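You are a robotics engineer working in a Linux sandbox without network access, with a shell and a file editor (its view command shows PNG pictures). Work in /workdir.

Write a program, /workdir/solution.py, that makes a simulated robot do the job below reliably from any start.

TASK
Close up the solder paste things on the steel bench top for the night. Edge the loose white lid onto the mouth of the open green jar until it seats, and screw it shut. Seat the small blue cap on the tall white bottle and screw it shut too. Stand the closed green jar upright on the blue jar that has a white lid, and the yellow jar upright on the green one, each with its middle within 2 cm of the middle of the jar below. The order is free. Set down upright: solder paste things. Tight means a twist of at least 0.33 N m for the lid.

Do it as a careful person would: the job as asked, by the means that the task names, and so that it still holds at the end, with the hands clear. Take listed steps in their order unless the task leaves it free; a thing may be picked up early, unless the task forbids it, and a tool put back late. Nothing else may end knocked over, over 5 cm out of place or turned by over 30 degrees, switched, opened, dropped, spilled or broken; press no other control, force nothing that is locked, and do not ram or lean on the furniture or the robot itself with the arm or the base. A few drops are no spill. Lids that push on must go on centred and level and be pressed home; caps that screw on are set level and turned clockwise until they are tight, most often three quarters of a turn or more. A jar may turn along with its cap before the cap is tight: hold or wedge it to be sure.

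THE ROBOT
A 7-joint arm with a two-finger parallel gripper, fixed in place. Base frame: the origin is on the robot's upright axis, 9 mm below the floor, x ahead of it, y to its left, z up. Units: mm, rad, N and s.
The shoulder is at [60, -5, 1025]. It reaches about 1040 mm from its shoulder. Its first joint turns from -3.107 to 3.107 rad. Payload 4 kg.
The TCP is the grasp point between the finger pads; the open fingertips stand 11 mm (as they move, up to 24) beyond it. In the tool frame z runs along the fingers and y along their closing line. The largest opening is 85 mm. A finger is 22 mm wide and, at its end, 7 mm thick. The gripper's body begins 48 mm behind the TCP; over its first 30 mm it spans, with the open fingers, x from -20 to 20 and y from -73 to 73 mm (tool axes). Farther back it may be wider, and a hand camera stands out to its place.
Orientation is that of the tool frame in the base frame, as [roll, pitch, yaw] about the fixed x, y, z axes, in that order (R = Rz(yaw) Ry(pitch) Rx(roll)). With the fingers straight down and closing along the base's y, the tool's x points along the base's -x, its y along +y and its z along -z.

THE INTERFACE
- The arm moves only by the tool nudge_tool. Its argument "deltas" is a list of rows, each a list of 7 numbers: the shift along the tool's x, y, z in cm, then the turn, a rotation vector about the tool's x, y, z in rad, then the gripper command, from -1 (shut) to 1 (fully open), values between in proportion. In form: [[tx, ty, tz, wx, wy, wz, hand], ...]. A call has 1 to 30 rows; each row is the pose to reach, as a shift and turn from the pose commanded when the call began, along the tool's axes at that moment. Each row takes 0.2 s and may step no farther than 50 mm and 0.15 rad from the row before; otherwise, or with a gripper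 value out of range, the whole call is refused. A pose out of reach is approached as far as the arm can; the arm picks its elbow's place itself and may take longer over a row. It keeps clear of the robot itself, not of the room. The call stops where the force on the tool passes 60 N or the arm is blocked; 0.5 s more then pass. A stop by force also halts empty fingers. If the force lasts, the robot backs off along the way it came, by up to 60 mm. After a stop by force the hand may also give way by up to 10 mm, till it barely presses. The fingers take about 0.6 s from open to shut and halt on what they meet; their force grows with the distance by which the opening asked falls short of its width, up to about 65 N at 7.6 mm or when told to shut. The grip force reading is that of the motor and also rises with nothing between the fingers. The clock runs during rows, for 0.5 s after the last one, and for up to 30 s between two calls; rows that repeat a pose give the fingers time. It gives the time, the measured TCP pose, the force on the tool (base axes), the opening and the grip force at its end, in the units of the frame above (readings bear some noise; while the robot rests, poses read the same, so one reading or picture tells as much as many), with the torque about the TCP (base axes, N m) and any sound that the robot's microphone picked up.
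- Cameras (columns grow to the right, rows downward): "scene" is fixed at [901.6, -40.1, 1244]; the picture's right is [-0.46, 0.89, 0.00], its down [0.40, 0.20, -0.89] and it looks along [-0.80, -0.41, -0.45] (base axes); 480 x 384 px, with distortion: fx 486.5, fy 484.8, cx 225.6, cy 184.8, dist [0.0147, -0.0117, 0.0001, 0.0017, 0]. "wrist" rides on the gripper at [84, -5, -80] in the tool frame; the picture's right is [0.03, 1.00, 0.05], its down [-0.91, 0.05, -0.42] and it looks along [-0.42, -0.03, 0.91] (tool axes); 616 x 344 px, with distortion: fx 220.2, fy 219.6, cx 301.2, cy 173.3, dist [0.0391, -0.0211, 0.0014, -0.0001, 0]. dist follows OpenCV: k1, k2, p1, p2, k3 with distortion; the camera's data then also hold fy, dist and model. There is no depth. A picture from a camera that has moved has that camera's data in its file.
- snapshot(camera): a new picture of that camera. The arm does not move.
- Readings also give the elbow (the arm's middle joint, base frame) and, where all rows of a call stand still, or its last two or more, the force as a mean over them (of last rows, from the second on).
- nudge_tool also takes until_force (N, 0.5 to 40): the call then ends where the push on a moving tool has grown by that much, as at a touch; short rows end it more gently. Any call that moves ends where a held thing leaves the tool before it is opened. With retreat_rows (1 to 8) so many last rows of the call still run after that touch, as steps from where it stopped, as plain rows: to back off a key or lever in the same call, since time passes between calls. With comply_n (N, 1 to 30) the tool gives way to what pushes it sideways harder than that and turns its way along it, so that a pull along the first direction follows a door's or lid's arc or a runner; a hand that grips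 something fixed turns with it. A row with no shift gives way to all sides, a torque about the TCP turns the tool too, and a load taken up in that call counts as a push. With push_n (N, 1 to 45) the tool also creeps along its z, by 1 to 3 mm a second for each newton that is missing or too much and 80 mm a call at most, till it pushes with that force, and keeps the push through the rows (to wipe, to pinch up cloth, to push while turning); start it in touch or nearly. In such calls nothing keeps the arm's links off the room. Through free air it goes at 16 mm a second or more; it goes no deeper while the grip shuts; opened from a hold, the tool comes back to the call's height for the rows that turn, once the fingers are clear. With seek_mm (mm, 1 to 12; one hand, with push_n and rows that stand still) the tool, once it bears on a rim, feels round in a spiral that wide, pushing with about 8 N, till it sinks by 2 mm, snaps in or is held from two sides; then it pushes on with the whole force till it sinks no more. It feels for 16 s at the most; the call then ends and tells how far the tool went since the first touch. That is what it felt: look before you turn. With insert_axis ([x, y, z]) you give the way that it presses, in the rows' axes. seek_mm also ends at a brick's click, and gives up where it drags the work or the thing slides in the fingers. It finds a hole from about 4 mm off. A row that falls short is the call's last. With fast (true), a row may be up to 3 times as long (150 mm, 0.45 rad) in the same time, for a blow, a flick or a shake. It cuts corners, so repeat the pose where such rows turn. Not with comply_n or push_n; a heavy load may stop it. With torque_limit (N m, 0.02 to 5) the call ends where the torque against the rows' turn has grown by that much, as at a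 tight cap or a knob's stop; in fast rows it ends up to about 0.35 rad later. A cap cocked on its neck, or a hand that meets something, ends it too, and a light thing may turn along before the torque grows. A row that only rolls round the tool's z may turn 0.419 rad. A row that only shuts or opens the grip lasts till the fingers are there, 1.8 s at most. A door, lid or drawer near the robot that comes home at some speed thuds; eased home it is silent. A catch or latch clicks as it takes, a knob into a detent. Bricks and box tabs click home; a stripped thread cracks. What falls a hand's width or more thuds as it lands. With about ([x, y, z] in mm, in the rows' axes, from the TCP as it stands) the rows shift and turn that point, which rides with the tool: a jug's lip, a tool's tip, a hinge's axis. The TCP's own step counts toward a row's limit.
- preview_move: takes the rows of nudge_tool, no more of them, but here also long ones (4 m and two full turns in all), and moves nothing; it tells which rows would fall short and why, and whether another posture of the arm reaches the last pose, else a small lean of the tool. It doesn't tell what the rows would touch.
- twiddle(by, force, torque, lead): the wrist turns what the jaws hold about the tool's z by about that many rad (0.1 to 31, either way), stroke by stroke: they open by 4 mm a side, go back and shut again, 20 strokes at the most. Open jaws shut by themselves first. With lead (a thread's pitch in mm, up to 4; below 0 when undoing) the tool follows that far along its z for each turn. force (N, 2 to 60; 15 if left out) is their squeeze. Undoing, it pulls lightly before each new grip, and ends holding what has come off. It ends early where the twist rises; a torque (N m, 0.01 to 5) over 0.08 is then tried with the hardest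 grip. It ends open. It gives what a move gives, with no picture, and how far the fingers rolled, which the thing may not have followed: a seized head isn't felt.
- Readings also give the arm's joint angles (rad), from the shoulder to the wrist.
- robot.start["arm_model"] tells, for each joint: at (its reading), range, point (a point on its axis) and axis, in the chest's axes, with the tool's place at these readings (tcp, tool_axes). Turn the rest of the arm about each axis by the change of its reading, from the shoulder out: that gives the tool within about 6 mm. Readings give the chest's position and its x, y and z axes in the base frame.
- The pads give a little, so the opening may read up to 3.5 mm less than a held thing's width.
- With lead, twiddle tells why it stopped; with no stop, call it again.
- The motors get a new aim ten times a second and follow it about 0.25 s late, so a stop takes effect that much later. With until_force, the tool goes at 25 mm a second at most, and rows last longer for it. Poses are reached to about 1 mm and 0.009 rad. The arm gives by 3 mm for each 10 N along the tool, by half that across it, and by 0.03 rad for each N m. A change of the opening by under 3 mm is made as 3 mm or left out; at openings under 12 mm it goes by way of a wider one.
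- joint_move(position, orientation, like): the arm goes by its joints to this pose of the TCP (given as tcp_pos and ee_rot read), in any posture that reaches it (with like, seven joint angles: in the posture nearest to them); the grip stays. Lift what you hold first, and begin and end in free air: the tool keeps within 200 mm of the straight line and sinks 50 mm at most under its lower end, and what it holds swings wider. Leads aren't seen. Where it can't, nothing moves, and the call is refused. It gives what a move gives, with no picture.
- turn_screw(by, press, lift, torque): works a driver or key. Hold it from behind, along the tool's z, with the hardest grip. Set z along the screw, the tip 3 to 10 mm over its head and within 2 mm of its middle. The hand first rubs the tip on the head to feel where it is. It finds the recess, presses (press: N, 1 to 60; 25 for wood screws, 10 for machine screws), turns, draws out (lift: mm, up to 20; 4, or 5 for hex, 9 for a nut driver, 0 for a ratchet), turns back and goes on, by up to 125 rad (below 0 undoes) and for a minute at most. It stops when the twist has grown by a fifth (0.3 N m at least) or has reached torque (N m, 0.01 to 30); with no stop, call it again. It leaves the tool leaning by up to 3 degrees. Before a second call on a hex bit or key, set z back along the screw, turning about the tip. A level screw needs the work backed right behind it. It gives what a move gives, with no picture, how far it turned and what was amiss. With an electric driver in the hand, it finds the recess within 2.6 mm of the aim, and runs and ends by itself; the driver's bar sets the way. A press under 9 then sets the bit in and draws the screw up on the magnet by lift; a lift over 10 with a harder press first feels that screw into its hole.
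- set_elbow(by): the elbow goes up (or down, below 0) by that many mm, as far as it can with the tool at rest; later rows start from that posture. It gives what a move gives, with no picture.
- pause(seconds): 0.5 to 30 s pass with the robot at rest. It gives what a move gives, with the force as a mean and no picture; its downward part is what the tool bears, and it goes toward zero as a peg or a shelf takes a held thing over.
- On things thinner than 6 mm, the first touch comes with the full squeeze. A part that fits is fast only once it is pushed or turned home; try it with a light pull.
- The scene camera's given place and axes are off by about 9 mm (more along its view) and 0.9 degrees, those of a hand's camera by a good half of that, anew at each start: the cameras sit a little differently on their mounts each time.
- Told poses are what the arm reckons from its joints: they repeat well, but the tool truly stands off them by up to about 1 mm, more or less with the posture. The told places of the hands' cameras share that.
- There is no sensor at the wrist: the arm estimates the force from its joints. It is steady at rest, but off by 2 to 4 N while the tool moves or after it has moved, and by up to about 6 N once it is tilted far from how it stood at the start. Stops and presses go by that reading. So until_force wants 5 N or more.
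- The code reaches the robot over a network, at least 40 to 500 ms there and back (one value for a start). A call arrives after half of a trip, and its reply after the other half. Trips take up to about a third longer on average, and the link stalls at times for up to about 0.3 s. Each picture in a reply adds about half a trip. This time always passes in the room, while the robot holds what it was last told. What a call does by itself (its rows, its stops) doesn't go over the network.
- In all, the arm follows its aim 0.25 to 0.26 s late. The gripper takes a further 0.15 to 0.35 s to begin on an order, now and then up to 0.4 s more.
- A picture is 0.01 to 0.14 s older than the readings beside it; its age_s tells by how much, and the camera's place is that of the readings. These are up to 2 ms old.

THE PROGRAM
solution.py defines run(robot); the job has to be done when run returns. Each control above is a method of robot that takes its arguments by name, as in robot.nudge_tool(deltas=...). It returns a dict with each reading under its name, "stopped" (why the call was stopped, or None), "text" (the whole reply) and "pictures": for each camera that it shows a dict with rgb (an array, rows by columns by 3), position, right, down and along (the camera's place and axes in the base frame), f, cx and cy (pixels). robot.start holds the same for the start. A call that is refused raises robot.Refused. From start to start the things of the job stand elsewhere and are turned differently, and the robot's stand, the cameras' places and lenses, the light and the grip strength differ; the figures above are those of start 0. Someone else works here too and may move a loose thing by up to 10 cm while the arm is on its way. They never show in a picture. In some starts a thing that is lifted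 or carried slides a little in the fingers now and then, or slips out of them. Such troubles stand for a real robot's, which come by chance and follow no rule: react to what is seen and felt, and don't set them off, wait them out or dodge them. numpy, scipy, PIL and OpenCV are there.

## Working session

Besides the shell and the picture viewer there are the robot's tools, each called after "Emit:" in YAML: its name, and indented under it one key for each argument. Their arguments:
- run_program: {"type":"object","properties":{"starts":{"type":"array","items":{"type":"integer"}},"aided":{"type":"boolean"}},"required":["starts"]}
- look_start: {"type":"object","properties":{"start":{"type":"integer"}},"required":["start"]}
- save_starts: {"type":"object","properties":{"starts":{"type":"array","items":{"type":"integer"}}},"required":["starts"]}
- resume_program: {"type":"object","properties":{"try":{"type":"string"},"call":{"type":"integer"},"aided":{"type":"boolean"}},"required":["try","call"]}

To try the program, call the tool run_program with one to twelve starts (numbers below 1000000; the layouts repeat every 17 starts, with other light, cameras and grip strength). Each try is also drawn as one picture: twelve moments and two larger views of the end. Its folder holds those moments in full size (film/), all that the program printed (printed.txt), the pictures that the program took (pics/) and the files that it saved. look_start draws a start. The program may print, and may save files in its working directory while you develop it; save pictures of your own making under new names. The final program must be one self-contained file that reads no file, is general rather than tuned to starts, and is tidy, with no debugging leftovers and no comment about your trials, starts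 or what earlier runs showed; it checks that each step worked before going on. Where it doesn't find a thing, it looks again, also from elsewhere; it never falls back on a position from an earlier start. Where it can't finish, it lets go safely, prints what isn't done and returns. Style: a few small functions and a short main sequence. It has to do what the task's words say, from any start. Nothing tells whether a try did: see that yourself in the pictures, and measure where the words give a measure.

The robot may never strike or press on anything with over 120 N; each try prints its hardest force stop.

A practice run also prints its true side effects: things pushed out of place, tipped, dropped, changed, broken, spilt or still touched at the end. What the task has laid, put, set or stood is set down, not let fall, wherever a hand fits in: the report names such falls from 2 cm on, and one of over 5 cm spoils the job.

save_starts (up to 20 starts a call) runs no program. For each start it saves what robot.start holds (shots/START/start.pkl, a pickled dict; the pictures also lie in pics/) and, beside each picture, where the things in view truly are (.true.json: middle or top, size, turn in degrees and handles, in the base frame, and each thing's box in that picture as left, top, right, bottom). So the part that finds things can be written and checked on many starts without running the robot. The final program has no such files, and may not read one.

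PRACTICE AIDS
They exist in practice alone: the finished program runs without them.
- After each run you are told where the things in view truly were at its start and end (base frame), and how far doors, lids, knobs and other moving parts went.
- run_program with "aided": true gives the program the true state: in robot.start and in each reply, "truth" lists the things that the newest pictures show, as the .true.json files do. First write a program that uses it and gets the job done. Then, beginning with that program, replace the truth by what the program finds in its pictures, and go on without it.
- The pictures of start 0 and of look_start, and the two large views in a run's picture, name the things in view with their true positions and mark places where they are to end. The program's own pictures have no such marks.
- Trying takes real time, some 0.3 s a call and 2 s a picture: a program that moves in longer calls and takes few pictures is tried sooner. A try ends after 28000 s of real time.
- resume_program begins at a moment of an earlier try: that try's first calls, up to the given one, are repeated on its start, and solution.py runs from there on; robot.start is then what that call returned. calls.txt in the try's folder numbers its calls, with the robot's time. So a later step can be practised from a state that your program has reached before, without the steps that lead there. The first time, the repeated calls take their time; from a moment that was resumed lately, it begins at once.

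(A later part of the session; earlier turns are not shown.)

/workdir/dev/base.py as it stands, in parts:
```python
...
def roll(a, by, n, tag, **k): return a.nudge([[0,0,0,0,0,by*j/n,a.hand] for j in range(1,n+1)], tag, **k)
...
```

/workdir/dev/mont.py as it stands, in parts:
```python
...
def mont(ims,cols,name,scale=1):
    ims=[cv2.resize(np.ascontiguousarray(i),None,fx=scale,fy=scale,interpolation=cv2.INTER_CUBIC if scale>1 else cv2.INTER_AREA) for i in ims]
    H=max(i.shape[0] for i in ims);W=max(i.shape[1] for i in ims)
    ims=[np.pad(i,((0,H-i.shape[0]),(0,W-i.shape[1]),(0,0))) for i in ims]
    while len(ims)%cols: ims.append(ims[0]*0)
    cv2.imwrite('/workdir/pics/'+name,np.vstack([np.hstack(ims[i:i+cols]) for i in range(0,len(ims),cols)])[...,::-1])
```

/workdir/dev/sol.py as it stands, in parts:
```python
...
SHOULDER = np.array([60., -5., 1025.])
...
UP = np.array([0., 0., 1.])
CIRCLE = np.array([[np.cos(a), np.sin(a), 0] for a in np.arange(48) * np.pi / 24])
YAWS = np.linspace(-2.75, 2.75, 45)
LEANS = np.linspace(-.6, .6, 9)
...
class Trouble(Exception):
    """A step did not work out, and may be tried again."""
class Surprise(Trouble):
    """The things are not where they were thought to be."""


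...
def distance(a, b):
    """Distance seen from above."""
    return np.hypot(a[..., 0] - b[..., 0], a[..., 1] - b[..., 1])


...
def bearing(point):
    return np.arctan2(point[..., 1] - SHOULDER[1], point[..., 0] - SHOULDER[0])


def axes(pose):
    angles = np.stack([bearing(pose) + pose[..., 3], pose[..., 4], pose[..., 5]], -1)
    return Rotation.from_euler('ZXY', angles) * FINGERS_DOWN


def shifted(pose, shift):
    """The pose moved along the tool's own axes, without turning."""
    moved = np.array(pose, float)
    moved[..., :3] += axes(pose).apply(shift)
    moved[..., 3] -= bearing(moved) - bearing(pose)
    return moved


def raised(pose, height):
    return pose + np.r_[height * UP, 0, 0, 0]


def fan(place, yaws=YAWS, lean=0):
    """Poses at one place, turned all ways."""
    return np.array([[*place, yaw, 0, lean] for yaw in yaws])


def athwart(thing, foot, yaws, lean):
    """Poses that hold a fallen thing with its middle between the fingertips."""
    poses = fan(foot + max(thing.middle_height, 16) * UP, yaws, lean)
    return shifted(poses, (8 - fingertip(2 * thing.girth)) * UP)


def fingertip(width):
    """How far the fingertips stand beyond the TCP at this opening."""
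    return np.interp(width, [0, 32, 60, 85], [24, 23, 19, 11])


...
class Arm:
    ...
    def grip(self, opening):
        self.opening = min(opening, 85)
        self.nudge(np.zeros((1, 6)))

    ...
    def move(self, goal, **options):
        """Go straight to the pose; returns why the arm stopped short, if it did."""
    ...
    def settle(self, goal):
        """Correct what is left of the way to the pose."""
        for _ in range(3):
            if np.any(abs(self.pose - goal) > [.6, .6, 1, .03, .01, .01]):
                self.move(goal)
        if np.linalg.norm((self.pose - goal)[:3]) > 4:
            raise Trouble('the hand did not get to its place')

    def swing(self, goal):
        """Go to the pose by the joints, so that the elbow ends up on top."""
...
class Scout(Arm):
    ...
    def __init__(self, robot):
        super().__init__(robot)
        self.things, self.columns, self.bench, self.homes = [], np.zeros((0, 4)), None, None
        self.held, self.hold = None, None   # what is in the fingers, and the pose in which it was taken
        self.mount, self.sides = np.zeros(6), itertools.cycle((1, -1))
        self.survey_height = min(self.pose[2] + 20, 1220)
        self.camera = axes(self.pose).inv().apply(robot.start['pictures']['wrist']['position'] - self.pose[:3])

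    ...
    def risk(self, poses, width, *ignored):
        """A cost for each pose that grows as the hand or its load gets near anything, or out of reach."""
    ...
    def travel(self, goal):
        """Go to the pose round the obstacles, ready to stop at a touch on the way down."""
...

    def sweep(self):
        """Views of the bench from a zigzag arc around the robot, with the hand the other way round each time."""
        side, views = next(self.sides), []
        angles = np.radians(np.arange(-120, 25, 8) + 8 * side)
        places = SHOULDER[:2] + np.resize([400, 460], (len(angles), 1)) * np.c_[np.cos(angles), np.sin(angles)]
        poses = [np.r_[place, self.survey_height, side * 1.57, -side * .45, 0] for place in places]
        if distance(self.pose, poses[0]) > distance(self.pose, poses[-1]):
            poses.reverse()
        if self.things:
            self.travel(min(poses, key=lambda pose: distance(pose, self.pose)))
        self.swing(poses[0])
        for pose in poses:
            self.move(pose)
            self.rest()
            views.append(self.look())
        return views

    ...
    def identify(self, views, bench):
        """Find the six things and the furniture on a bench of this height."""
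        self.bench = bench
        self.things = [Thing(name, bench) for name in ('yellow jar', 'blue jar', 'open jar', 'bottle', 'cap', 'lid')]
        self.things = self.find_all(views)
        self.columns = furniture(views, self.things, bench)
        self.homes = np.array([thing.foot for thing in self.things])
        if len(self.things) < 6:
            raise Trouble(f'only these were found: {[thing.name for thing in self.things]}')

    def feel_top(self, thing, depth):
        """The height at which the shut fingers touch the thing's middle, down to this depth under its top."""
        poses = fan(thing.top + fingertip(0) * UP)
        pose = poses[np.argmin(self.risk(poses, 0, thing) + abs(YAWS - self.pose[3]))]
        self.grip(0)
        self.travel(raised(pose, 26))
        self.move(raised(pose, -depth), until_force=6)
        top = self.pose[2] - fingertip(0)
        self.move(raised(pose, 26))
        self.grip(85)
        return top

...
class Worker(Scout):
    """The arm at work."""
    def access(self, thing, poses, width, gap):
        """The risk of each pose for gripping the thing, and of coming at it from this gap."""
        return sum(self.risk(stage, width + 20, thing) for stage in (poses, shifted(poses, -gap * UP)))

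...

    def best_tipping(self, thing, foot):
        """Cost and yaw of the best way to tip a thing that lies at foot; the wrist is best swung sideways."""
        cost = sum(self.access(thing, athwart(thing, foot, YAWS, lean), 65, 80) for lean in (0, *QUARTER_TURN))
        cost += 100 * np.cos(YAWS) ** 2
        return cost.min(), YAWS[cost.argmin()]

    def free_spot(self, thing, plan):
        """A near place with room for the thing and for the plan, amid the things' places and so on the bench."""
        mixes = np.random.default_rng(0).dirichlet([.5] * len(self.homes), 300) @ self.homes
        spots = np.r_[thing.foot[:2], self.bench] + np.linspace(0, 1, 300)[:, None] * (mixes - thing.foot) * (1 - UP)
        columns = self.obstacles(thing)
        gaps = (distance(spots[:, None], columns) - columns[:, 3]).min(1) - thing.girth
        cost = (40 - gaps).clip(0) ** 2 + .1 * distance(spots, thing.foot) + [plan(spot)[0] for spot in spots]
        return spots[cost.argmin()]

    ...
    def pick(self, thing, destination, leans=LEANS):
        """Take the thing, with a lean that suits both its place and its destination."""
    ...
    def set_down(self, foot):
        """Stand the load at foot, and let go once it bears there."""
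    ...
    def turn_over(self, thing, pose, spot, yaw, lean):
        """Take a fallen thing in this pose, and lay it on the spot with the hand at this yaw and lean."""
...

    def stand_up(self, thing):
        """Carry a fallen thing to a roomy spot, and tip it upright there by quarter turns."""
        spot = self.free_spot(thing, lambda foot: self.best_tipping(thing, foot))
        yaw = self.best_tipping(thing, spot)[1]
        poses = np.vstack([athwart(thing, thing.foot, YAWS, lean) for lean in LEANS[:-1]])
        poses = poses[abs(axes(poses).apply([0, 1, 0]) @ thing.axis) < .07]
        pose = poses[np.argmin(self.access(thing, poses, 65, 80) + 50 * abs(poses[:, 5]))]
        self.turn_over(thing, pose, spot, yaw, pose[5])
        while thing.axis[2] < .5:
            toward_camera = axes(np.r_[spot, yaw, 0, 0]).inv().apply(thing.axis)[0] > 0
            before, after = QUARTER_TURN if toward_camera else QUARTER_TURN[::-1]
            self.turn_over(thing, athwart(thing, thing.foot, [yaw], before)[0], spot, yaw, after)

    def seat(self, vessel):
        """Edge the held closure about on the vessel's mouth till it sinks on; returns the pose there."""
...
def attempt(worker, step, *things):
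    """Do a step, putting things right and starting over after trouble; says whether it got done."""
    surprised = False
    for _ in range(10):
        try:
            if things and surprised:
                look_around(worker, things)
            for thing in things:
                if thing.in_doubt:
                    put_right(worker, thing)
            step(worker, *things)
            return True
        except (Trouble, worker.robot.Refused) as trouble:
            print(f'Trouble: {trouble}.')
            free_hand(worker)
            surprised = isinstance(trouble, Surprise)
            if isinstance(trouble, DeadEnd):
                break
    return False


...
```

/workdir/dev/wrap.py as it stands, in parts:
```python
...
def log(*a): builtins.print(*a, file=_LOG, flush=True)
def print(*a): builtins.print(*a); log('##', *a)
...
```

```bash
cd /workdir && cat dev/mont.py; python - <<'E'
import glob,json
fs=sorted(glob.glob('runs/025_start124/pics/*_wrist.png'), key=lambda f:int(f.split('/')[-1].split('_')[0]))
print(len(fs))
for i,f in enumerate(fs[:85]):
    j=json.load(open(f[:-3]+'json')); print(i,f.split('/')[-1],j['position'])
E
```

```text
import cv2,numpy as np
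def mont(ims,cols,name,scale=1):
    ims=[cv2.resize(np.ascontiguousarray(i),None,fx=scale,fy=scale,interpolation=cv2.INTER_CUBIC if scale>1 else cv2.INTER_AREA) for i in ims]
    H=max(i.shape[0] for i in ims);W=max(i.shape[1] for i in ims)
    ims=[np.pad(i,((0,H-i.shape[0]),(0,W-i.shape[1]),(0,0))) for i in ims]
    while len(ims)%cols: ims.append(ims[0]*0)
    cv2.imwrite('/workdir/pics/'+name,np.vstack([np.hstack(ims[i:i+cols]) for i in range(0,len(ims),cols)])[...,::-1])
251
0 000_wrist.png [233.8, -203.5, 1294.3]
1 005_wrist.png [331.8, 259.2, 1290.3]
2 009_wrist.png [420.6, 244.4, 1290.5]
3 012_wrist.png [395.4, 173.8, 1289.2]
4 016_wrist.png [475.1, 134.3, 1290.4]
5 019_wrist.png [429.8, 74.9, 1289.3]
6 023_wrist.png [497.6, 14.1, 1290.0]
7 026_wrist.png [439.3, -30.5, 1290.0]
8 030_wrist.png [487.0, -107.5, 1289.6]
9 033_wrist.png [416.4, -133.9, 1289.6]
10 037_wrist.png [440.6, -220.6, 1289.8]
11 040_wrist.png [368.9, -226.1, 1290.3]
12 044_wrist.png [367.0, -317.9, 1289.8]
13 047_wrist.png [295.0, -303.9, 1289.6]
14 051_wrist.png [268.6, -389.5, 1290.3]
15 054_wrist.png [204.2, -356.3, 1289.3]
16 058_wrist.png [154.4, -433.0, 1290.1]
17 061_wrist.png [100.8, -381.9, 1290.5]
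18 065_wrist.png [33.6, -442.5, 1289.5]
19 068_wrist.png [-4.7, -379.7, 1289.5]
20 073_wrist.png [544.9, -91.8, 1008.2]
21 075_wrist.png [550.0, -12.8, 996.0]
22 078_wrist.png [622.6, -110.8, 997.8]
23 080_wrist.png [513.8, -165.3, 996.8]
24 090_wrist.png [377.7, -417.8, 1135.5]
25 095_wrist.png [322.0, -275.1, 955.8]
26 098_wrist.png [250.3, -239.9, 941.8]
27 107_wrist.png [376.9, -417.6, 1135.9]
28 116_wrist.png [328.5, -481.2, 1101.3]
29 120_wrist.png [329.7, -481.3, 1085.7]
30 172_wrist.png [601.6, -199.9, 1004.1]
31 175_wrist.png [600.8, -200.3, 1005.4]
32 179_wrist.png [521.6, -209.0, 992.1]
33 192_wrist.png [472.9, -337.1, 948.7]
34 199_wrist.png [486.3, -259.6, 932.6]
35 205_wrist.png [586.1, -198.5, 1004.9]
36 211_wrist.png [578.5, -279.7, 964.6]
37 321_wrist.png [584.4, -204.0, 1009.0]
38 357_wrist.png [585.9, -204.7, 1008.9]
39 361_wrist.png [541.5, -272.8, 991.7]
40 372_wrist.png [539.5, -188.1, 1008.9]
41 381_wrist.png [431.9, 18.4, 1286.3]
42 384_wrist.png [490.2, -24.9, 1286.5]
43 387_wrist.png [425.0, -85.6, 1286.7]
44 390_wrist.png [467.6, -143.1, 1285.5]
45 393_wrist.png [386.8, -181.2, 1286.9]
46 396_wrist.png [413.8, -250.2, 1286.4]
47 399_wrist.png [326.3, -266.5, 1285.6]
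48 403_wrist.png [332.7, -338.7, 1286.3]
49 406_wrist.png [244.5, -327.9, 1285.4]
50 409_wrist.png [230.3, -401.1, 1287.0]
51 412_wrist.png [147.2, -367.6, 1286.2]
52 415_wrist.png [114.6, -431.3, 1286.9]
53 418_wrist.png [44.8, -377.1, 1285.9]
54 421_wrist.png [-5.7, -430.8, 1286.6]
55 424_wrist.png [-57.2, -358.2, 1285.5]
56 427_wrist.png [-119.6, -395.8, 1286.8]
57 430_wrist.png [-150.7, -311.8, 1286.4]
58 433_wrist.png [-220.9, -332.8, 1286.2]
59 436_wrist.png [-226.5, -241.8, 1285.8]
60 451_wrist.png [524.9, -188.1, 1009.5]
61 459_wrist.png [331.9, 258.4, 1290.1]
62 462_wrist.png [421.4, 243.3, 1290.0]
63 465_wrist.png [393.7, 174.2, 1289.5]
64 469_wrist.png [476.3, 133.9, 1289.5]
65 472_wrist.png [430.8, 74.9, 1290.6]
66 475_wrist.png [498.1, 14.2, 1289.5]
67 478_wrist.png [438.6, -31.3, 1290.4]
68 481_wrist.png [485.8, -106.5, 1289.6]
69 484_wrist.png [416.9, -134.5, 1290.0]
70 487_wrist.png [441.3, -221.1, 1289.7]
71 490_wrist.png [368.3, -225.9, 1289.9]
72 493_wrist.png [367.1, -317.8, 1289.6]
73 496_wrist.png [294.6, -303.2, 1290.2]
74 499_wrist.png [269.5, -390.2, 1289.8]
75 502_wrist.png [202.6, -356.0, 1290.5]
76 505_wrist.png [154.6, -433.0, 1289.3]
77 508_wrist.png [101.4, -383.0, 1289.8]
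78 512_wrist.png [32.7, -442.7, 1289.6]
79 515_wrist.png [-3.6, -378.5, 1290.2]
80 520_wrist.png [-226.8, -242.9, 1286.5]
81 523_wrist.png [-222.0, -330.6, 1286.8]
82 526_wrist.png [-150.9, -311.8, 1285.7]
83 529_wrist.png [-120.1, -396.5, 1286.7]
84 532_wrist.png [-57.2, -357.8, 1286.0]
```

```bash
cd /workdir/dev && python - <<'E'
import glob,cv2
from mont import mont
fs=sorted(glob.glob('../runs/025_start124/pics/*_wrist.png'), key=lambda f:int(f.split('/')[-1].split('_')[0]))
mont([cv2.imread(fs[i])[...,::-1] for i in (38,39,40,45,60,67)],2,'f124.png')
E
```

```text
(no output)
```

View /workdir/pics/f124.png

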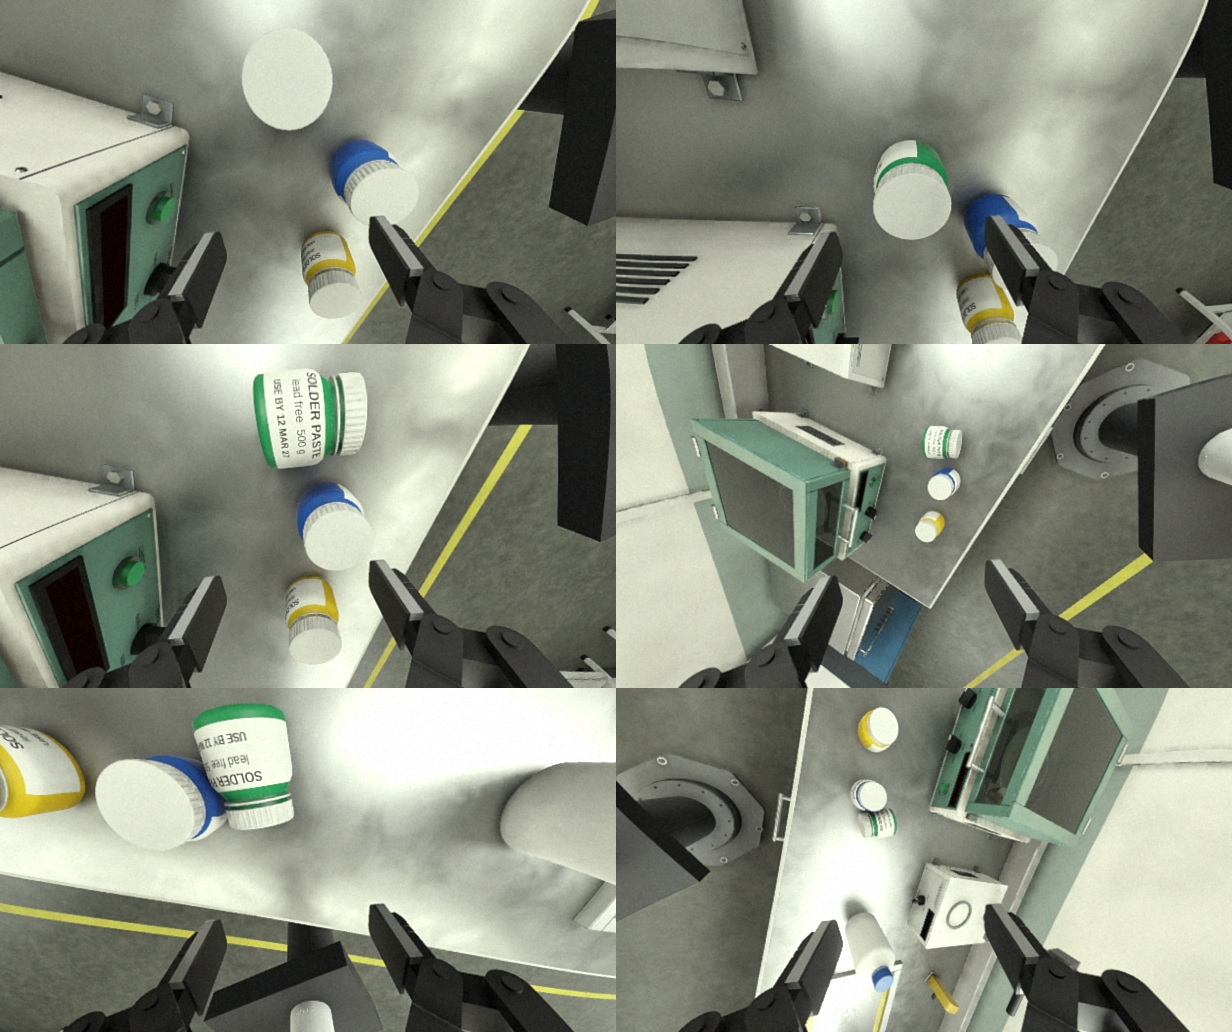

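```bash
cd /workdir && cat dev/sol.py dev/wrap.py > solution.py && cat >> solution.py <<'E'
_att = attempt
_n = [0]
_fh = free_hand
def free_hand(w):
    _n[0] += 1
    _fh(w)
    if _n[0] >= 6 and abs(w.bench - 803) < 8: raise SystemExit
E
tail -3 solution.py
```

```text
    _n[0] += 1
    _fh(w)
    if _n[0] >= 6 and abs(w.bench - 803) < 8: raise SystemExit
```

Emit:
run_program:
  starts: [115,124]
  aided: true

```text
start 115: the program ran to its end; ended at 868 s after 426 calls; force stops 0; side effects: none; picture: runs/026_start115/film.png
truly, at the start (base frame, mm): solder paste jar middle [293.0, -652.0, 892.0], turned -13.0 degrees; alcohol bottle middle [25.0, -599.0, 961.0], turned 17.0 degrees; solder paste jar middle [381.0, -378.0, 892.0], turned 176.0 degrees; solder paste jar middle [522.0, -385.0, 892.0], turned -11.0 degrees; lid middle [381.0, -378.0, 926.0], turned 176.0 degrees; lid middle [118.0, -372.0, 865.0], turned -15.0 degrees; lid middle [522.0, -385.0, 926.0], turned -11.0 degrees; lid middle [157.0, -522.0, 861.0], turned 35.0 degrees; paste mixer start button middle [406.0, -577.0, 909.0], slid to -0.0 (shut 0.0, open 4.0)
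truly, at the end (base frame, mm): solder paste jar middle [382.0, -378.0, 972.0], turned -52.0 degrees; alcohol bottle middle [25.0, -598.0, 961.0], turned -5.0 degrees; solder paste jar middle [381.0, -378.0, 892.0], turned 176.0 degrees; solder paste jar middle [381.0, -377.0, 1053.0], turned -71.0 degrees; lid middle [381.0, -377.0, 1087.0], turned -71.0 degrees; lid middle [382.0, -378.0, 1006.0], turned -157.0 degrees; lid middle [381.0, -378.0, 926.0], turned 176.0 degrees; paste mixer time dial middle [511.0, -559.0, 902.0], turned to 0.0 degrees (shut 0.0, open 180.0); paste mixer start button middle [406.0, -577.0, 909.0], slid to -0.0 (shut 0.0, open 4.0); paste mixer lid middle [527.0, -713.0, 1077.0], turned to -0.0 degrees (shut 0.0, open 85.0); paste mixer power switch middle [618.0, -548.0, 902.0], turned to 0.0 degrees (shut 0.0, open 90.0)
truly, parts that move: paste mixer start button slides from 0 (shut) to 4 (open) mm: -0 at the start, -0 to -0 on the way, -0 at the end; viscometer spindle turns from 0 (shut) to 360 (open) degrees: 0 at the start, 0 to 0 on the way, 0 at the end; viscometer power switch turns from 0 (shut) to 90 (open) degrees: 0 at the start, 0 to 0 on the way, 0 at the end; viscometer head slides from 0 (shut) to 60 (open) mm: 0 at the start, 0 to 0 on the way, 0 at the end; paste mixer lid turns from 0 (shut) to 85 (open) degrees: -0 at the start, -0 to -0 on the way, -0 at the end; paste mixer time dial turns from 0 (shut) to 180 (open) degrees: 0 at the start, 0 to 0 on the way, 0 at the end; paste mixer power switch turns from 0 (shut) to 90 (open) degrees: 0 at the start, 0 to 0 on the way, 0 at the end; spatulas drawer slides from 0 (shut) to 388 (open) mm: 0 at the start, 0 to 0 on the way, 0 at the end
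Trouble: the cap is not in the fingers.
Trouble: the cap is not standing where it was.
Trouble: the cap is upside down.
The cap is screwed on with about 0.56 N m.
The lid is screwed on with about 0.58 N m.
The green jar stands on the blue jar, 0 mm off its middle.
The yellow jar stands on the green jar, 1 mm off its middle.

start 124: the program ran to its end; ended at 567 s after 313 calls; force stops 0; side effects: none; picture: runs/026_start124/film.png
truly, at the start (base frame, mm): solder paste jar middle [283.0, -563.0, 805.0], turned -114.0 degrees; alcohol bottle middle [-16.0, -560.0, 867.0], turned 2.0 degrees; solder paste jar middle [315.0, -457.0, 805.0], turned 159.0 degrees; solder paste jar middle [436.0, -436.0, 805.0], turned 10.0 degrees; lid middle [42.0, -426.0, 781.0], turned -12.0 degrees; lid middle [315.0, -457.0, 835.0], turned 159.0 degrees; viscometer spindle middle [106.0, -772.0, 1007.0], turned to 0.0 degrees (shut 0.0, open 360.0); lid middle [102.0, -571.0, 777.0], turned 5.0 degrees
truly, at the end (base frame, mm): solder paste jar middle [315.0, -458.0, 877.0], turned 123.0 degrees; alcohol bottle middle [-17.0, -561.0, 867.0], turned -63.0 degrees; solder paste jar middle [315.0, -457.0, 805.0], turned 159.0 degrees; solder paste jar middle [314.0, -458.0, 949.0], turned -84.0 degrees; lid middle [314.0, -458.0, 980.0], turned -83.0 degrees; paste mixer start button middle [403.0, -619.0, 820.0], slid to -0.0 (shut 0.0, open 4.0); paste mixer lid middle [508.0, -744.0, 971.0], turned to -0.0 degrees (shut 0.0, open 85.0); paste mixer time dial middle [498.0, -605.0, 814.0], turned to 0.0 degrees (shut 0.0, open 180.0); paste mixer power switch middle [593.0, -599.0, 814.0], turned to 0.0 degrees (shut 0.0, open 90.0);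 viscometer spindle middle [106.0, -772.0, 1007.0], turned to 0.0 degrees (shut 0.0, open 360.0); viscometer head middle [107.0, -819.0, 1099.0], slid to 0.0 (shut 0.0, open 54.0); lid middle [-17.0, -561.0, 957.0], turned 92.0 degrees; viscometer power switch middle [100.0, -682.0, 814.0], turned to 0.0 degrees (shut 0.0, open 90.0)
truly, parts that move: viscometer spindle turns from 0 (shut) to 360 (open) degrees: 0 at the start, 0 to 0 on the way, 0 at the end; viscometer head slides from 0 (shut) to 54 (open) mm: 0 at the start, 0 to 0 on the way, 0 at the end; viscometer power switch turns from 0 (shut) to 90 (open) degrees: 0 at the start, 0 to 0 on the way, 0 at the end; spatulas drawer slides from 0 (shut) to 348 (open) mm: 0 at the start, 0 to 0 on the way, 0 at the end; paste mixer time dial turns from 0 (shut) to 180 (open) degrees: 0 at the start, 0 to 0 on the way, 0 at the end; paste mixer power switch turns from 0 (shut) to 90 (open) degrees: 0 at the start, 0 to 0 on the way, 0 at the end; paste mixer lid turns from 0 (shut) to 85 (open) degrees: -0 at the start, -0 to -0 on the way, -0 at the end; paste mixer start button slides from 0 (shut) to 4 (open) mm: -0 at the start, -0 to -0 on the way, -0 at the end
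The cap is screwed on with about 0.51 N m.
The lid is screwed on with about 0.52 N m.
The green jar stands on the blue jar, 0 mm off its middle.
Trouble: the yellow jar is not in the fingers.
The yellow jar stands on the green jar, 1 mm off its middle.
```

```bash
cd /workdir && cp dev/sol.py solution.py && python - <<'E'
import glob,json
fs=sorted(glob.glob('runs/025_start115/pics/*_wrist.png'), key=lambda f:int(f.split('/')[-1].split('_')[0]))
calls=[l.split() for l in open('runs/025_start115/calls.txt') if 'snapshot' in l]
print(len(fs),len(calls))
for i,f in enumerate(fs):
    j=json.load(open(f[:-3]+'json'))
    if j['position'][2]<1270: print(i,calls[i-1][:2],j['position'],j['along'])
E
grep -n "##\|FALLEN\|TRUE" runs/026_start115/log.txt | cut -c1-170 | head -40
```

```text
124 123
0 ['630', '1204.9'] [181.3, -271.8, 1255.3] [0.4868, -0.0511, -0.872]
1 ['4', '14.2'] [-10.7, -377.5, 1269.0] [-0.5797, -0.1258, -0.8051]
3 ['10', '21.1'] [94.1, -383.5, 1269.3] [-0.5245, -0.2768, -0.8052]
10 ['31', '44.8'] [438.5, -226.4, 1269.1] [-0.0619, -0.5867, -0.8075]
14 ['43', '58.8'] [498.6, 6.9, 1269.3] [0.2593, -0.5322, -0.8059]
16 ['49', '66.4'] [478.3, 128.5, 1269.9] [0.3934, -0.4378, -0.8085]
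17 ['52', '69.7'] [398.0, 167.9, 1269.8] [0.4566, -0.3761, -0.8062]
18 ['55', '73.1'] [425.2, 237.7, 1269.7] [0.4992, -0.3091, -0.8095]
20 ['61', '135.2'] [384.8, -372.9, 1073.5] [-0.4433, -0.2031, -0.873]
21 ['63', '139.4'] [432.6, -318.8, 1061.4] [-0.3454, -0.3516, -0.8701]
22 ['65', '143.5'] [426.7, -431.4, 1061.6] [-0.2848, 0.4013, -0.8706]
23 ['67', '147.6'] [316.8, -405.2, 1061.1] [0.4483, 0.2067, -0.8697]
24 ['75', '185.4'] [21.3, -601.4, 1202.4] [0.4891, 0.0802, -0.8685]
25 ['78', '201.2'] [113.9, -373.4, 1012.6] [0.4259, 0.2352, -0.8736]
26 ['84', '210.4'] [83.6, -307.1, 993.4] [0.211, -0.4347, -0.8755]
27 ['93', '226.3'] [116.4, -369.2, 1011.9] [0.3146, -0.3746, -0.8722]
28 ['96', '229.4'] [123.0, -351.4, 1012.3] [0.3253, -0.3649, -0.8723]
29 ['105', '248.7'] [22.3, -597.9, 1204.8] [0.4861, 0.0714, -0.871]
30 ['108', '265.2'] [122.1, -354.1, 1012.4] [0.42, 0.2426, -0.8745]
31 ['113', '273.0'] [90.0, -288.4, 993.3] [0.2166, -0.437, -0.873]
32 ['123', '292.0'] [116.2, -388.0, 1013.0] [0.3522, -0.3357, -0.8737]
33 ['131', '307.9'] [-219.9, -245.5, 1265.7] [0.1133, -0.6369, -0.7625]
34 ['134', '311.9'] [-215.6, -333.1, 1265.5] [0.2157, -0.6122, -0.7608]
35 ['137', '315.9'] [-144.1, -313.7, 1265.8] [0.2877, -0.5767, -0.7646]
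36 ['140', '319.5'] [-112.9, -397.1, 1264.1] [0.3736, -0.5286, -0.7622]
37 ['143', '322.7'] [-50.8, -358.2, 1265.1] [0.4364, -0.4778, -0.7624]
38 ['146', '326.0'] [2.4, -429.5, 1265.9] [0.5017, -0.4035, -0.7651]
39 ['149', '329.3'] [49.8, -374.1, 1265.5] [0.5566, -0.3365, -0.7597]
40 ['152', '332.5'] [121.7, -430.0, 1264.4] [0.5932, -0.2494, -0.7654]
41 ['155', '335.8'] [152.8, -362.5, 1265.8] [0.6246, -0.1732, -0.7615]
42 ['158', '339.2'] [235.6, -395.9, 1264.9] [0.6428, -0.078, -0.762]
43 ['161', '342.5'] [248.6, -323.3, 1265.8] [0.6433, 0.0134, -0.7656]
44 ['164', '345.8'] [336.0, -333.0, 1265.7] [0.6437, 0.0965, -0.7591]
45 ['167', '349.1'] [328.7, -259.2, 1265.6] [0.6152, 0.1885, -0.7656]
46 ['170', '352.4'] [415.7, -242.9, 1265.4] [0.5881, 0.2715, -0.7619]
47 ['173', '355.6'] [388.1, -175.7, 1265.6] [0.5429, 0.3526, -0.7622]
48 ['176', '358.9'] [467.9, -136.3, 1264.9] [0.4932, 0.4268, -0.758]
49 ['179', '362.3'] [422.3, -78.0, 1265.5] [0.426, 0.4864, -0.7629]
50 ['182', '365.7'] [488.5, -18.6, 1265.3] [0.35, 0.5385, -0.7666]
51 ['185', '370.0'] [429.9, 23.4, 1264.7] [0.2762, 0.5875, -0.7606]
52 ['188', '405.4'] [70.7, -386.1, 1012.3] [0.4836, 0.0654, -0.8728]
53 ['197', '422.2'] [21.4, -599.2, 1205.1] [0.4839, 0.07, -0.8723]
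54 ['200', '436.8'] [70.9, -385.7, 1012.7] [0.4728, 0.1222, -0.8727]
55 ['203', '442.6'] [49.0, -319.0, 992.8] [0.162, -0.4602, -0.8729]
56 ['211', '457.2'] [22.3, -599.4, 1205.6] [0.4826, 0.0761, -0.8725]
57 ['217', '467.6'] [-45.3, -612.0, 1151.5] [0.4757, 0.0732, -0.8765]
58 ['270', '571.5'] [296.6, -654.5, 1105.8] [-0.2853, 0.3969, -0.8724]
59 ['273', '575.9'] [293.5, -656.5, 1105.9] [-0.2786, 0.401, -0.8727]
60 ['281', '593.0'] [194.6, -597.6, 1005.3] [0.7125, -0.4074, -0.5713]
61 ['293', '615.3'] [276.1, -607.5, 1066.4] [-0.2279, 0.4307, -0.8732]
64 ['308', '636.8'] [93.3, -382.0, 1269.7] [-0.5178, -0.2826, -0.8076]
66 ['314', '644.1'] [197.1, -359.2, 1269.7] [-0.4212, -0.4159, -0.8061]
67 ['317', '647.4'] [263.0, -393.7, 1269.9] [-0.3599, -0.4649, -0.8088]
71 ['329', '661.5'] [438.0, -226.0, 1269.7] [-0.0564, -0.5879, -0.807]
74 ['338', '672.2'] [438.2, -36.7, 1269.1] [0.1849, -0.563, -0.8056]
78 ['350', '685.5'] [397.1, 167.7, 1269.1] [0.4555, -0.3769, -0.8065]
80 ['356', '692.4'] [336.9, 253.8, 1269.6] [0.5418, -0.2336, -0.8074]
81 ['387', '796.4'] [136.3, -410.9, 1065.7] [-0.4566, 0.1774, -0.8718]
82 ['390', '799.4'] [152.3, -406.3, 1065.7] [-0.4633, 0.1566, -0.8723]
83 ['393', '802.5'] [152.5, -407.6, 1066.5] [-0.462, 0.1605, -0.8722]
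84 ['397', '812.3'] [144.9, -531.0, 1043.2] [0.3234, 0.371, -0.8705]
85 ['410', '827.1'] [147.4, -406.9, 1065.7] [0.2874, 0.3933, -0.8733]
86 ['414', '833.1'] [145.0, -446.6, 1055.6] [0.369, 0.3217, -0.872]
87 ['427', '847.5'] [146.6, -406.3, 1066.4] [0.3328, 0.3535, -0.8742]
88 ['431', '852.9'] [143.6, -432.1, 1058.3] [0.3795, 0.3051, -0.8735]
89 ['443', '866.1'] [145.6, -405.8, 1066.0] [0.3802, 0.3093, -0.8717]
90 ['447', '870.3'] [144.4, -411.9, 1063.3] [0.3839, 0.3026, -0.8724]
91 ['455', '889.3'] [-221.0, -245.4, 1265.7] [0.1193, -0.6342, -0.7639]
92 ['458', '893.4'] [-214.8, -333.2, 1265.7] [0.212, -0.6115, -0.7623]
93 ['461', '897.4'] [-143.0, -314.2, 1264.9] [0.289, -0.5813, -0.7607]
94 ['464', '901.4'] [-113.0, -396.2, 1265.0] [0.3718, -0.531, -0.7615]
95 ['467', '905.4'] [-50.5, -358.2, 1265.2] [0.4398, -0.4705, -0.7649]
96 ['470', '908.8'] [1.3, -430.0, 1265.6] [0.5066, -0.4043, -0.7615]
97 ['473', '912.0'] [51.2, -374.0, 1264.5] [0.5501, -0.3406, -0.7625]
98 ['476', '915.4'] [121.4, -429.5, 1266.1] [0.5898, -0.2522, -0.7672]
99 ['479', '918.7'] [152.6, -362.5, 1265.1] [0.6275, -0.1706, -0.7597]
100 ['482', '921.9'] [235.8, -395.8, 1265.1] [0.6432, -0.076, -0.762]
101 ['485', '925.3'] [247.7, -323.2, 1265.0] [0.6481, 0.0071, -0.7616]
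102 ['488', '928.6'] [337.0, -331.8, 1265.1] [0.64, 0.1002, -0.7619]
103 ['491', '932.1'] [328.5, -260.0, 1265.4] [0.6164, 0.1925, -0.7636]
104 ['494', '935.3'] [416.7, -242.6, 1265.7] [0.5857, 0.2683, -0.7649]
105 ['497', '938.8'] [387.7, -175.5, 1265.3] [0.5453, 0.3512, -0.7612]
106 ['500', '942.1'] [468.5, -136.2, 1265.2] [0.4877, 0.4236, -0.7633]
107 ['503', '945.3'] [422.0, -78.2, 1265.3] [0.4281, 0.4898, -0.7595]
108 ['506', '948.7'] [489.3, -18.3, 1264.9] [0.3491, 0.5412, -0.7651]
109 ['509', '952.1'] [428.1, 24.7, 1265.5] [0.2775, 0.5852, -0.7619]
110 ['512', '989.0'] [156.4, -522.8, 1003.7] [0.4683, 0.1354, -0.8731]
111 ['521', '1004.6'] [143.9, -402.8, 1065.1] [0.4441, -0.2104, -0.8709]
112 ['524', '1013.6'] [155.5, -519.6, 1004.6] [0.4381, -0.2197, -0.8716]
113 ['528', '1020.5'] [101.5, -475.2, 983.3] [0.36, -0.3223, -0.8755]
114 ['535', '1031.6'] [146.8, -401.9, 1066.1] [0.4117, -0.262, -0.8729]
115 ['540', '1041.3'] [83.9, -438.7, 1018.2] [0.4425, 0.2099, -0.8718]
116 ['590', '1129.8'] [144.6, -402.7, 1069.4] [0.4439, -0.2112, -0.8708]
117 ['593', '1135.5'] [110.5, -341.5, 1045.1] [0.24, -0.4293, -0.8707]
118 ['600', '1149.1'] [379.7, -375.7, 1109.1] [0.4647, -0.1637, -0.8703]
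119 ['608', '1162.9'] [379.0, -376.3, 1150.0] [0.4636, -0.1559, -0.8722]
120 ['611', '1172.4'] [519.2, -383.7, 1069.8] [0.4864, -0.0769, -0.8704]
121 ['614', '1178.0'] [458.3, -419.4, 1045.5] [0.4358, 0.2214, -0.8723]
122 ['622', '1191.1'] [378.4, -377.8, 1189.9] [0.4518, 0.2016, -0.8691]
123 ['630', '1204.9'] [380.2, -375.5, 1231.6] [0.4574, -0.161, -0.8746]
54:## Trouble: the cap is not in the fingers.
60:   TRUE 26 lid [ 129. -431.  865.] tilt 180 rel [54.  29.1 72. ]
62:## Trouble: the cap is not standing where it was.
82:## Trouble: the cap is upside down.
127:   TRUE 47 lid [ 139. -396.  865.] tilt 0 rel [68.8  5.1 72.3]
155:   TRUE 51 lid [ -41. -577. 1115.] tilt 0 rel [ 0.3 -0.2 13.8]
161:   TRUE 52 lid [  24. -599. 1064.] tilt 0 rel [ 1.  -0.  13.9]
208:## The cap is screwed on with about 0.56 N m.
212:   TRUE 53 lid [  25. -598. 1061.] tilt 0 rel [-126.1  197.1  -30.3]
238:   TRUE 56 te jar [ 279. -514.  892.] tilt 0 rel [  39.4 -114.2   37.8]
254:   TRUE 58 lid [ 339. -478.  976.] tilt 0 rel [ 0.3  0.1 14.6]
262:   TRUE 59 lid [ 278. -515.  929.] tilt 0 rel [ 1.3  0.4 13.9]
315:## The lid is screwed on with about 0.58 N m.
319:   TRUE 60 te jar [ 283. -518.  892.] tilt 0 rel [ 70.7   3.8 102.3]
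320:   TRUE 60 lid [ 283. -518.  926.] tilt 0 rel [70.7  4.  68.3]
334:   TRUE 62 te jar [ 448. -397. 1018.] tilt 0 rel [-0.  -0.3 17.1]
335:   TRUE 62 lid [ 448. -397. 1052.] tilt 0 rel [ -0.1  -0.3 -16.9]
344:   TRUE 63 te jar [ 382. -378.  972.] tilt 0 rel [ 69.5   4.6 104. ]
345:   TRUE 63 lid [ 382. -378. 1006.] tilt 0 rel [69.6  4.5 70. ]
347:## The green jar stands on the blue jar, 0 mm off its middle.
363:   TRUE 66 te jar [ 444. -346. 1101.] tilt 0 rel [ 0.6  0.3 15.1]
364:   TRUE 66 lid [ 444. -346. 1135.] tilt 0 rel [  0.6   0.2 -18.9]
373:   TRUE 67 te jar [ 381. -377. 1053.] tilt 0 rel [ 70.3   4.6 103. ]
374:   TRUE 67 lid [ 381. -377. 1087.] tilt 0 rel [70.5  4.6 69. ]
376:## The yellow jar stands on the green jar, 1 mm off its middle.
```

```bash
cd /workdir/dev && python - <<'E'
import glob,cv2
from mont import mont
fs=sorted(glob.glob('../runs/025_start115/pics/*_wrist.png'), key=lambda f:int(f.split('/')[-1].split('_')[0]))
mont([cv2.imread(fs[i])[...,::-1] for i in (61,83,84,85,86,88,90,112)],2,'f115.png')
E
```

```text
(no output)
```

View /workdir/pics/f115.png

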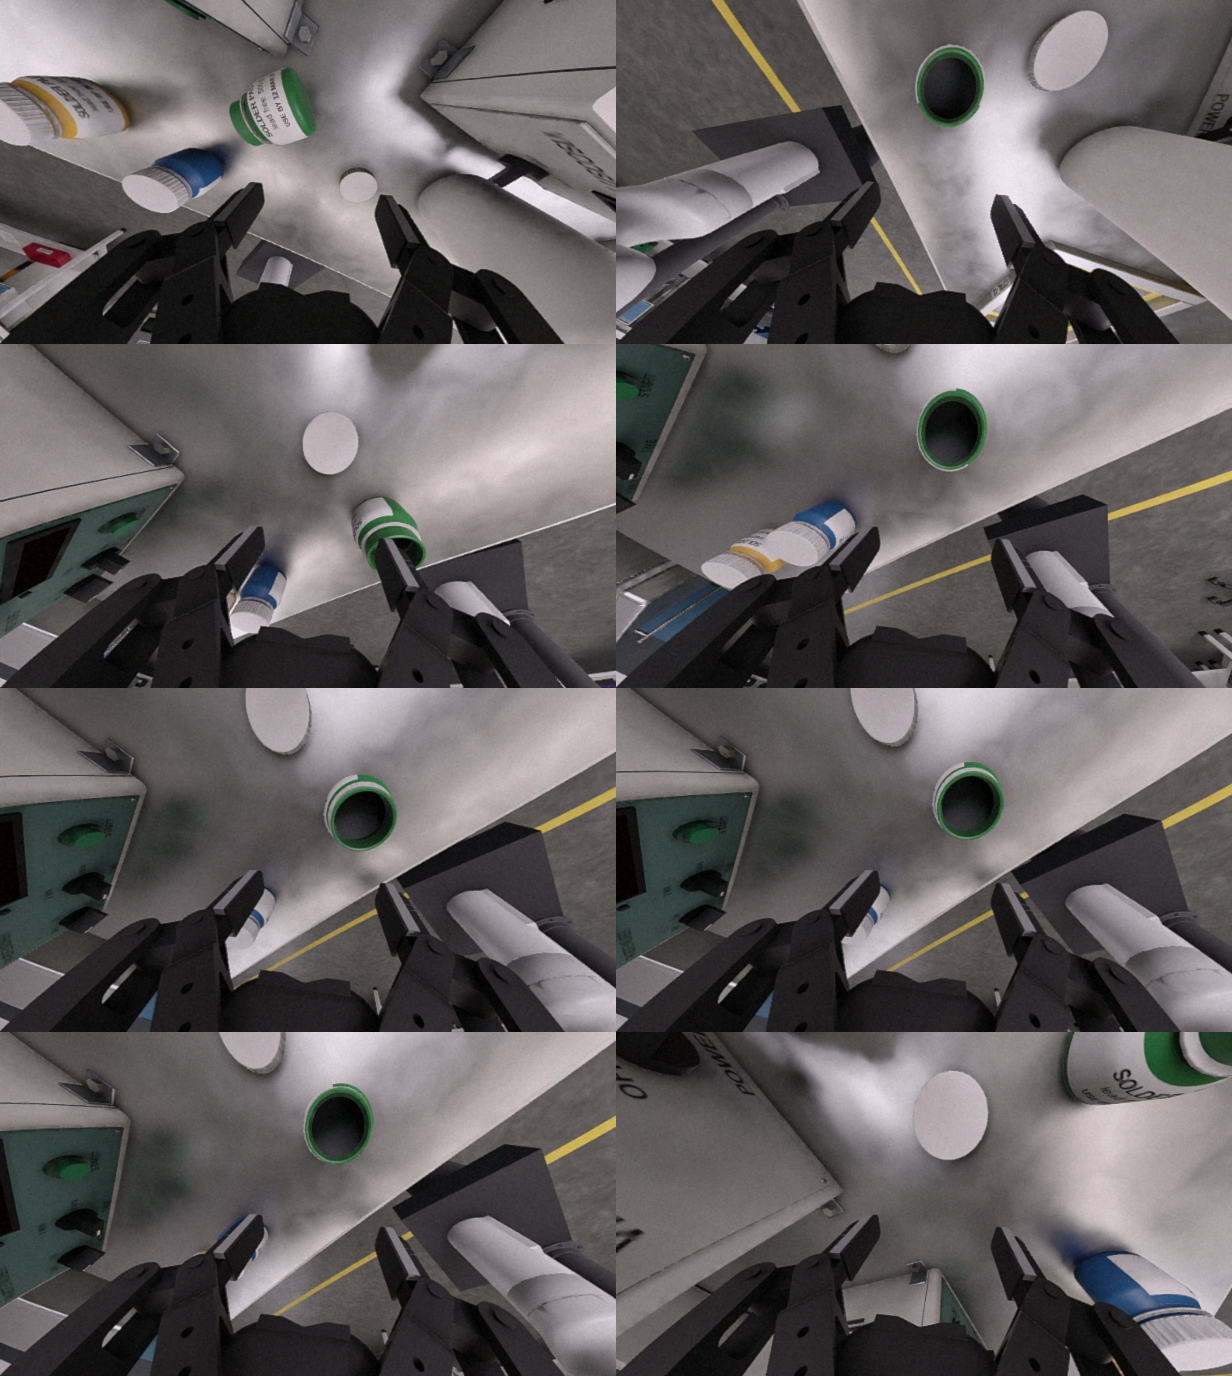

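```bash
cd /workdir && python - <<'E'
s=open('dev/sol.py').read()
def rep(a,b):
    global s
    assert s.count(a)==1,(s.count(a),a)
    s=s.replace(a,b)
rep('''    """The things are not where they were thought to be."""''','''    """Something is not where it was thought to be, which calls for a look all round."""''')
rep("raise Trouble('the hand did not get to its place')","raise Surprise('the hand did not get to its place')")
rep('''    def feel_top(self, thing, depth):
        """The height at which the shut fingers touch the thing's middle, down to this depth under its top."""
        poses = fan(thing.top + fingertip(0) * UP)
        pose = poses[np.argmin(self.risk(poses, 0, thing) + abs(YAWS - self.pose[3]))]
        self.grip(0)
        self.travel(raised(pose, 26))
        self.move(raised(pose, -depth), until_force=6)
        top = self.pose[2] - fingertip(0)
        self.move(raised(pose, 26))
''','''    def touch(self, thing, place, depth, leans=(0,)):
        """Bring the shut fingertips down on the thing at this place, or at most this deep under it."""
        poses = shifted(np.vstack([fan(place, lean=lean) for lean in leans]), -fingertip(0) * UP)
        cost = self.risk(poses, 0, thing) + abs(poses[:, 3] - self.pose[3]) + 200 * abs(poses[:, 5])
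        self.grip(0)
        self.travel(raised(poses[cost.argmin()], 26))
        self.move(raised(poses[cost.argmin()], -depth), until_force=6)

    def feel_top(self, thing, depth):
        """The height at which the fingers touch the thing's middle, down to this depth under its top."""
        self.touch(thing, thing.top, depth)
        top = self.pose[2] - fingertip(0)
        self.move(raised(self.pose, 26))
''')
rep('''        self.homes = np.array([thing.foot for thing in self.things])
        if len(self.things) < 6:
            raise Trouble(f'only these were found: {[thing.name for thing in self.things]}')
''','''        if len(self.things) < 6:
            raise Trouble(f'only these were found: {[thing.name for thing in self.things]}')
        self.ground = np.random.default_rng(0).dirichlet([.5] * 6, 300) @ [thing.foot for thing in self.things]
''')
rep('''        self.things, self.columns, self.bench, self.homes = [], np.zeros((0, 4)), None, None
''','''        self.things, self.columns = [], np.zeros((0, 4))
        self.bench, self.ground = None, None   # its height, and places amid the things that are sure to be on it
''')
rep('''        """A near place with room for the thing and for the plan, amid the things' places and so on the bench."""
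        mixes = np.random.default_rng(0).dirichlet([.5] * len(self.homes), 300) @ self.homes
        spots = np.r_[thing.foot[:2], self.bench] + np.linspace(0, 1, 300)[:, None] * (mixes - thing.foot) * (1 - UP)
''','''        """A near place on the bench with room for the thing and for the plan."""
        here = np.r_[thing.foot[:2], self.bench]
        spots = here + np.linspace(0, 1, len(self.ground))[:, None] * (self.ground - here)
''')
rep('''    def best_tipping(self, thing, foot):''','''    def best_catch(self, thing, foot):
        """Cost and pose of the best way to take a thing that lies at foot."""
        poses = np.vstack([athwart(thing, foot, YAWS, lean) for lean in LEANS[:-1]])
        poses = poses[abs(axes(poses).apply([0, 1, 0]) @ thing.axis) < .07]
        cost = self.access(thing, poses, 2 * thing.girth + 10, 80) + 50 * abs(poses[:, 5])
        return cost.min(), poses[cost.argmin()]

    def best_tipping(self, thing, foot):''')
rep('''    def stand_up(self, thing):
        """Carry a fallen thing to a roomy spot, and tip it upright there by quarter turns."""
        spot = self.free_spot(thing, lambda foot: self.best_tipping(thing, foot))
        yaw = self.best_tipping(thing, spot)[1]
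        poses = np.vstack([athwart(thing, thing.foot, YAWS, lean) for lean in LEANS[:-1]])
        poses = poses[abs(axes(poses).apply([0, 1, 0]) @ thing.axis) < .07]
        pose = poses[np.argmin(self.access(thing, poses, 65, 80) + 50 * abs(poses[:, 5]))]
''','''    def roll(self, thing, way):
        """Roll a lying thing this way under the fingertips, by about its radius."""
        self.touch(thing, thing.foot + 2 * thing.girth * UP - (thing.girth - 17) * way, 15, LEANS)
        self.move(self.pose + np.r_[2.5 * thing.girth * way, 0, 0, 0], until_force=15)
        self.move(raised(self.pose, 30))

    def roll_clear(self, thing):
        """If the fingers have no room beside a lying thing, roll it out, but not toward the bench's near edge."""
        cramp, across = self.best_catch(thing, thing.foot)[0], np.cross(thing.axis, UP)
        for way in (across, -across):
            goal = thing.foot + thing.girth * way
            in_line = self.ground[abs(bearing(self.ground) - bearing(goal)) < .2]
            on_bench = any(distance(in_line, SHOULDER) < distance(goal, SHOULDER))
            if on_bench and cramp > max(900, 1.3 * self.best_catch(thing, goal)[0]):
                self.roll(thing, way)
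                raise Surprise(f'the {thing.name} had to be rolled clear')

    def stand_up(self, thing):
        """Carry a fallen thing to a roomy spot, and tip it upright there by quarter turns."""
        self.roll_clear(thing)
        spot = self.free_spot(thing, lambda foot: self.best_tipping(thing, foot))
        pose, yaw = self.best_catch(thing, thing.foot)[1], self.best_tipping(thing, spot)[1]
''')
rep('''            self.turn_over(thing, athwart(thing, thing.foot, [yaw], before)[0], spot, yaw, after)
''','''            self.turn_over(thing, athwart(thing, thing.foot, [yaw], before)[0], spot, yaw, after)
        self.straighten(survey_pose(bearing(spot), 400, self.survey_height, np.sign(yaw)))
''')
rep('''        places = SHOULDER[:2] + np.resize([400, 460], (len(angles), 1)) * np.c_[np.cos(angles), np.sin(angles)]
        poses = [np.r_[place, self.survey_height, side * 1.57, -side * .45, 0] for place in places]
''','''        poses = [self.lookout(angle, side, radius) for angle, radius in zip(angles, itertools.cycle((400, 460)))]
''')
rep('''        self.straighten(survey_pose(bearing(spot), 400, self.survey_height, np.sign(yaw)))
''','''        aloft = self.lookout(bearing(spot), np.sign(yaw))
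        self.travel(aloft)
        self.swing(aloft)
''')
rep('''    def sweep(self):''','''    def lookout(self, angle, side, radius=400):
        """A pose high over the bench at this bearing, with the camera on one side and looking outward."""
        place = SHOULDER[:2] + radius * np.array([np.cos(angle), np.sin(angle)])
        return np.r_[place, self.survey_height, side * 1.57, -side * .45, 0]

    def sweep(self):''')
rep("    for _ in range(10):\n        try:","    for _ in range(15):\n        try:")
open('dev/sol.py','w').write(s)
E
awk 'length>120' dev/sol.py; grep -n "homes" dev/sol.py
cat > dev/knock2.py <<'E'

# ================= test: lay a thing over, roll it against a neighbour, forget it, and let the program put it right
def _cramp(worker, thing, other):
    spot = worker.free_spot(thing, lambda foot: worker.best_tipping(thing, foot))
    y = worker.best_tipping(thing, spot)[1]
    worker.pick(thing, spot); worker.set_down(spot)
    worker.turn_over(thing, athwart(thing, thing.foot, [y], .56)[0], spot, y, -1.01)
    best = []
    for way in CIRCLE:
        foot = other.foot + (other.girth + 82) * way
        poses = athwart(thing, foot, YAWS, 0)
        poses = poses[abs(axes(poses).apply([1, 0, 0]) @ way) < .07]
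        cost = worker.access(thing, poses, 65, 80) + 30 * distance(worker.ground, foot).min()
        best.append((cost.min(), poses[cost.argmin(), 3], foot, way))
    cost, yaw, foot, way = min(best, key=lambda b: b[0])
    print('CRAMP', thing.name, other.name, round(cost), foot.round())
    worker.turn_over(thing, athwart(thing, thing.foot, [y], 0)[0], foot, yaw, 0)
    poses = fan(thing.foot + (thing.girth + 25) * way + (thing.girth - 4 + 24) * UP)
    poses = poses[axes(poses).apply([1, 0, 0]) @ way > .99]
    if not len(poses): poses = fan(thing.foot + (thing.girth + 25) * way + (thing.girth - 4 + 24) * UP)[[0]]
    worker.grip(0); worker.travel(raised(poses[0], 60)); worker.move(poses[0], until_force=8)
    worker.move(poses[0] - np.r_[(14 + 82 - thing.girth - (12 if other.height > 150 else 3)) * way, 0, 0, 0], until_force=8)
    worker.move(worker.pose + np.r_[15 * way, 0, 0, 0]); worker.move(raised(worker.pose, 70)); worker.grip(85)
    thing.axis, thing.in_doubt = UP, True
_bc = Worker.best_catch
def _g(s, t, f):
    r = _bc(s, t, f); log('   CATCH', f.round(), round(r[0]), r[1].round(2)); return r
Worker.best_catch = _g
def run(robot):
    worker = Worker(robot)
    attempt(worker, take_stock)
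    yellow, blue, green, bottle, cap, lid = worker.things
    for thing, other in ((yellow, blue), (yellow, bottle), (cap, blue)):
        try: _cramp(worker, thing, other)
        except Trouble as t: print('SETUP FAILED', t); free_hand(worker); thing.in_doubt = True
        print('RIGHTED', attempt(worker, lambda w, t: None, thing))
E
cat dev/sol.py dev/knock2.py dev/wrap.py > solution.py; python -c "import ast;ast.parse(open('solution.py').read())"
```

```text
(no output)
```

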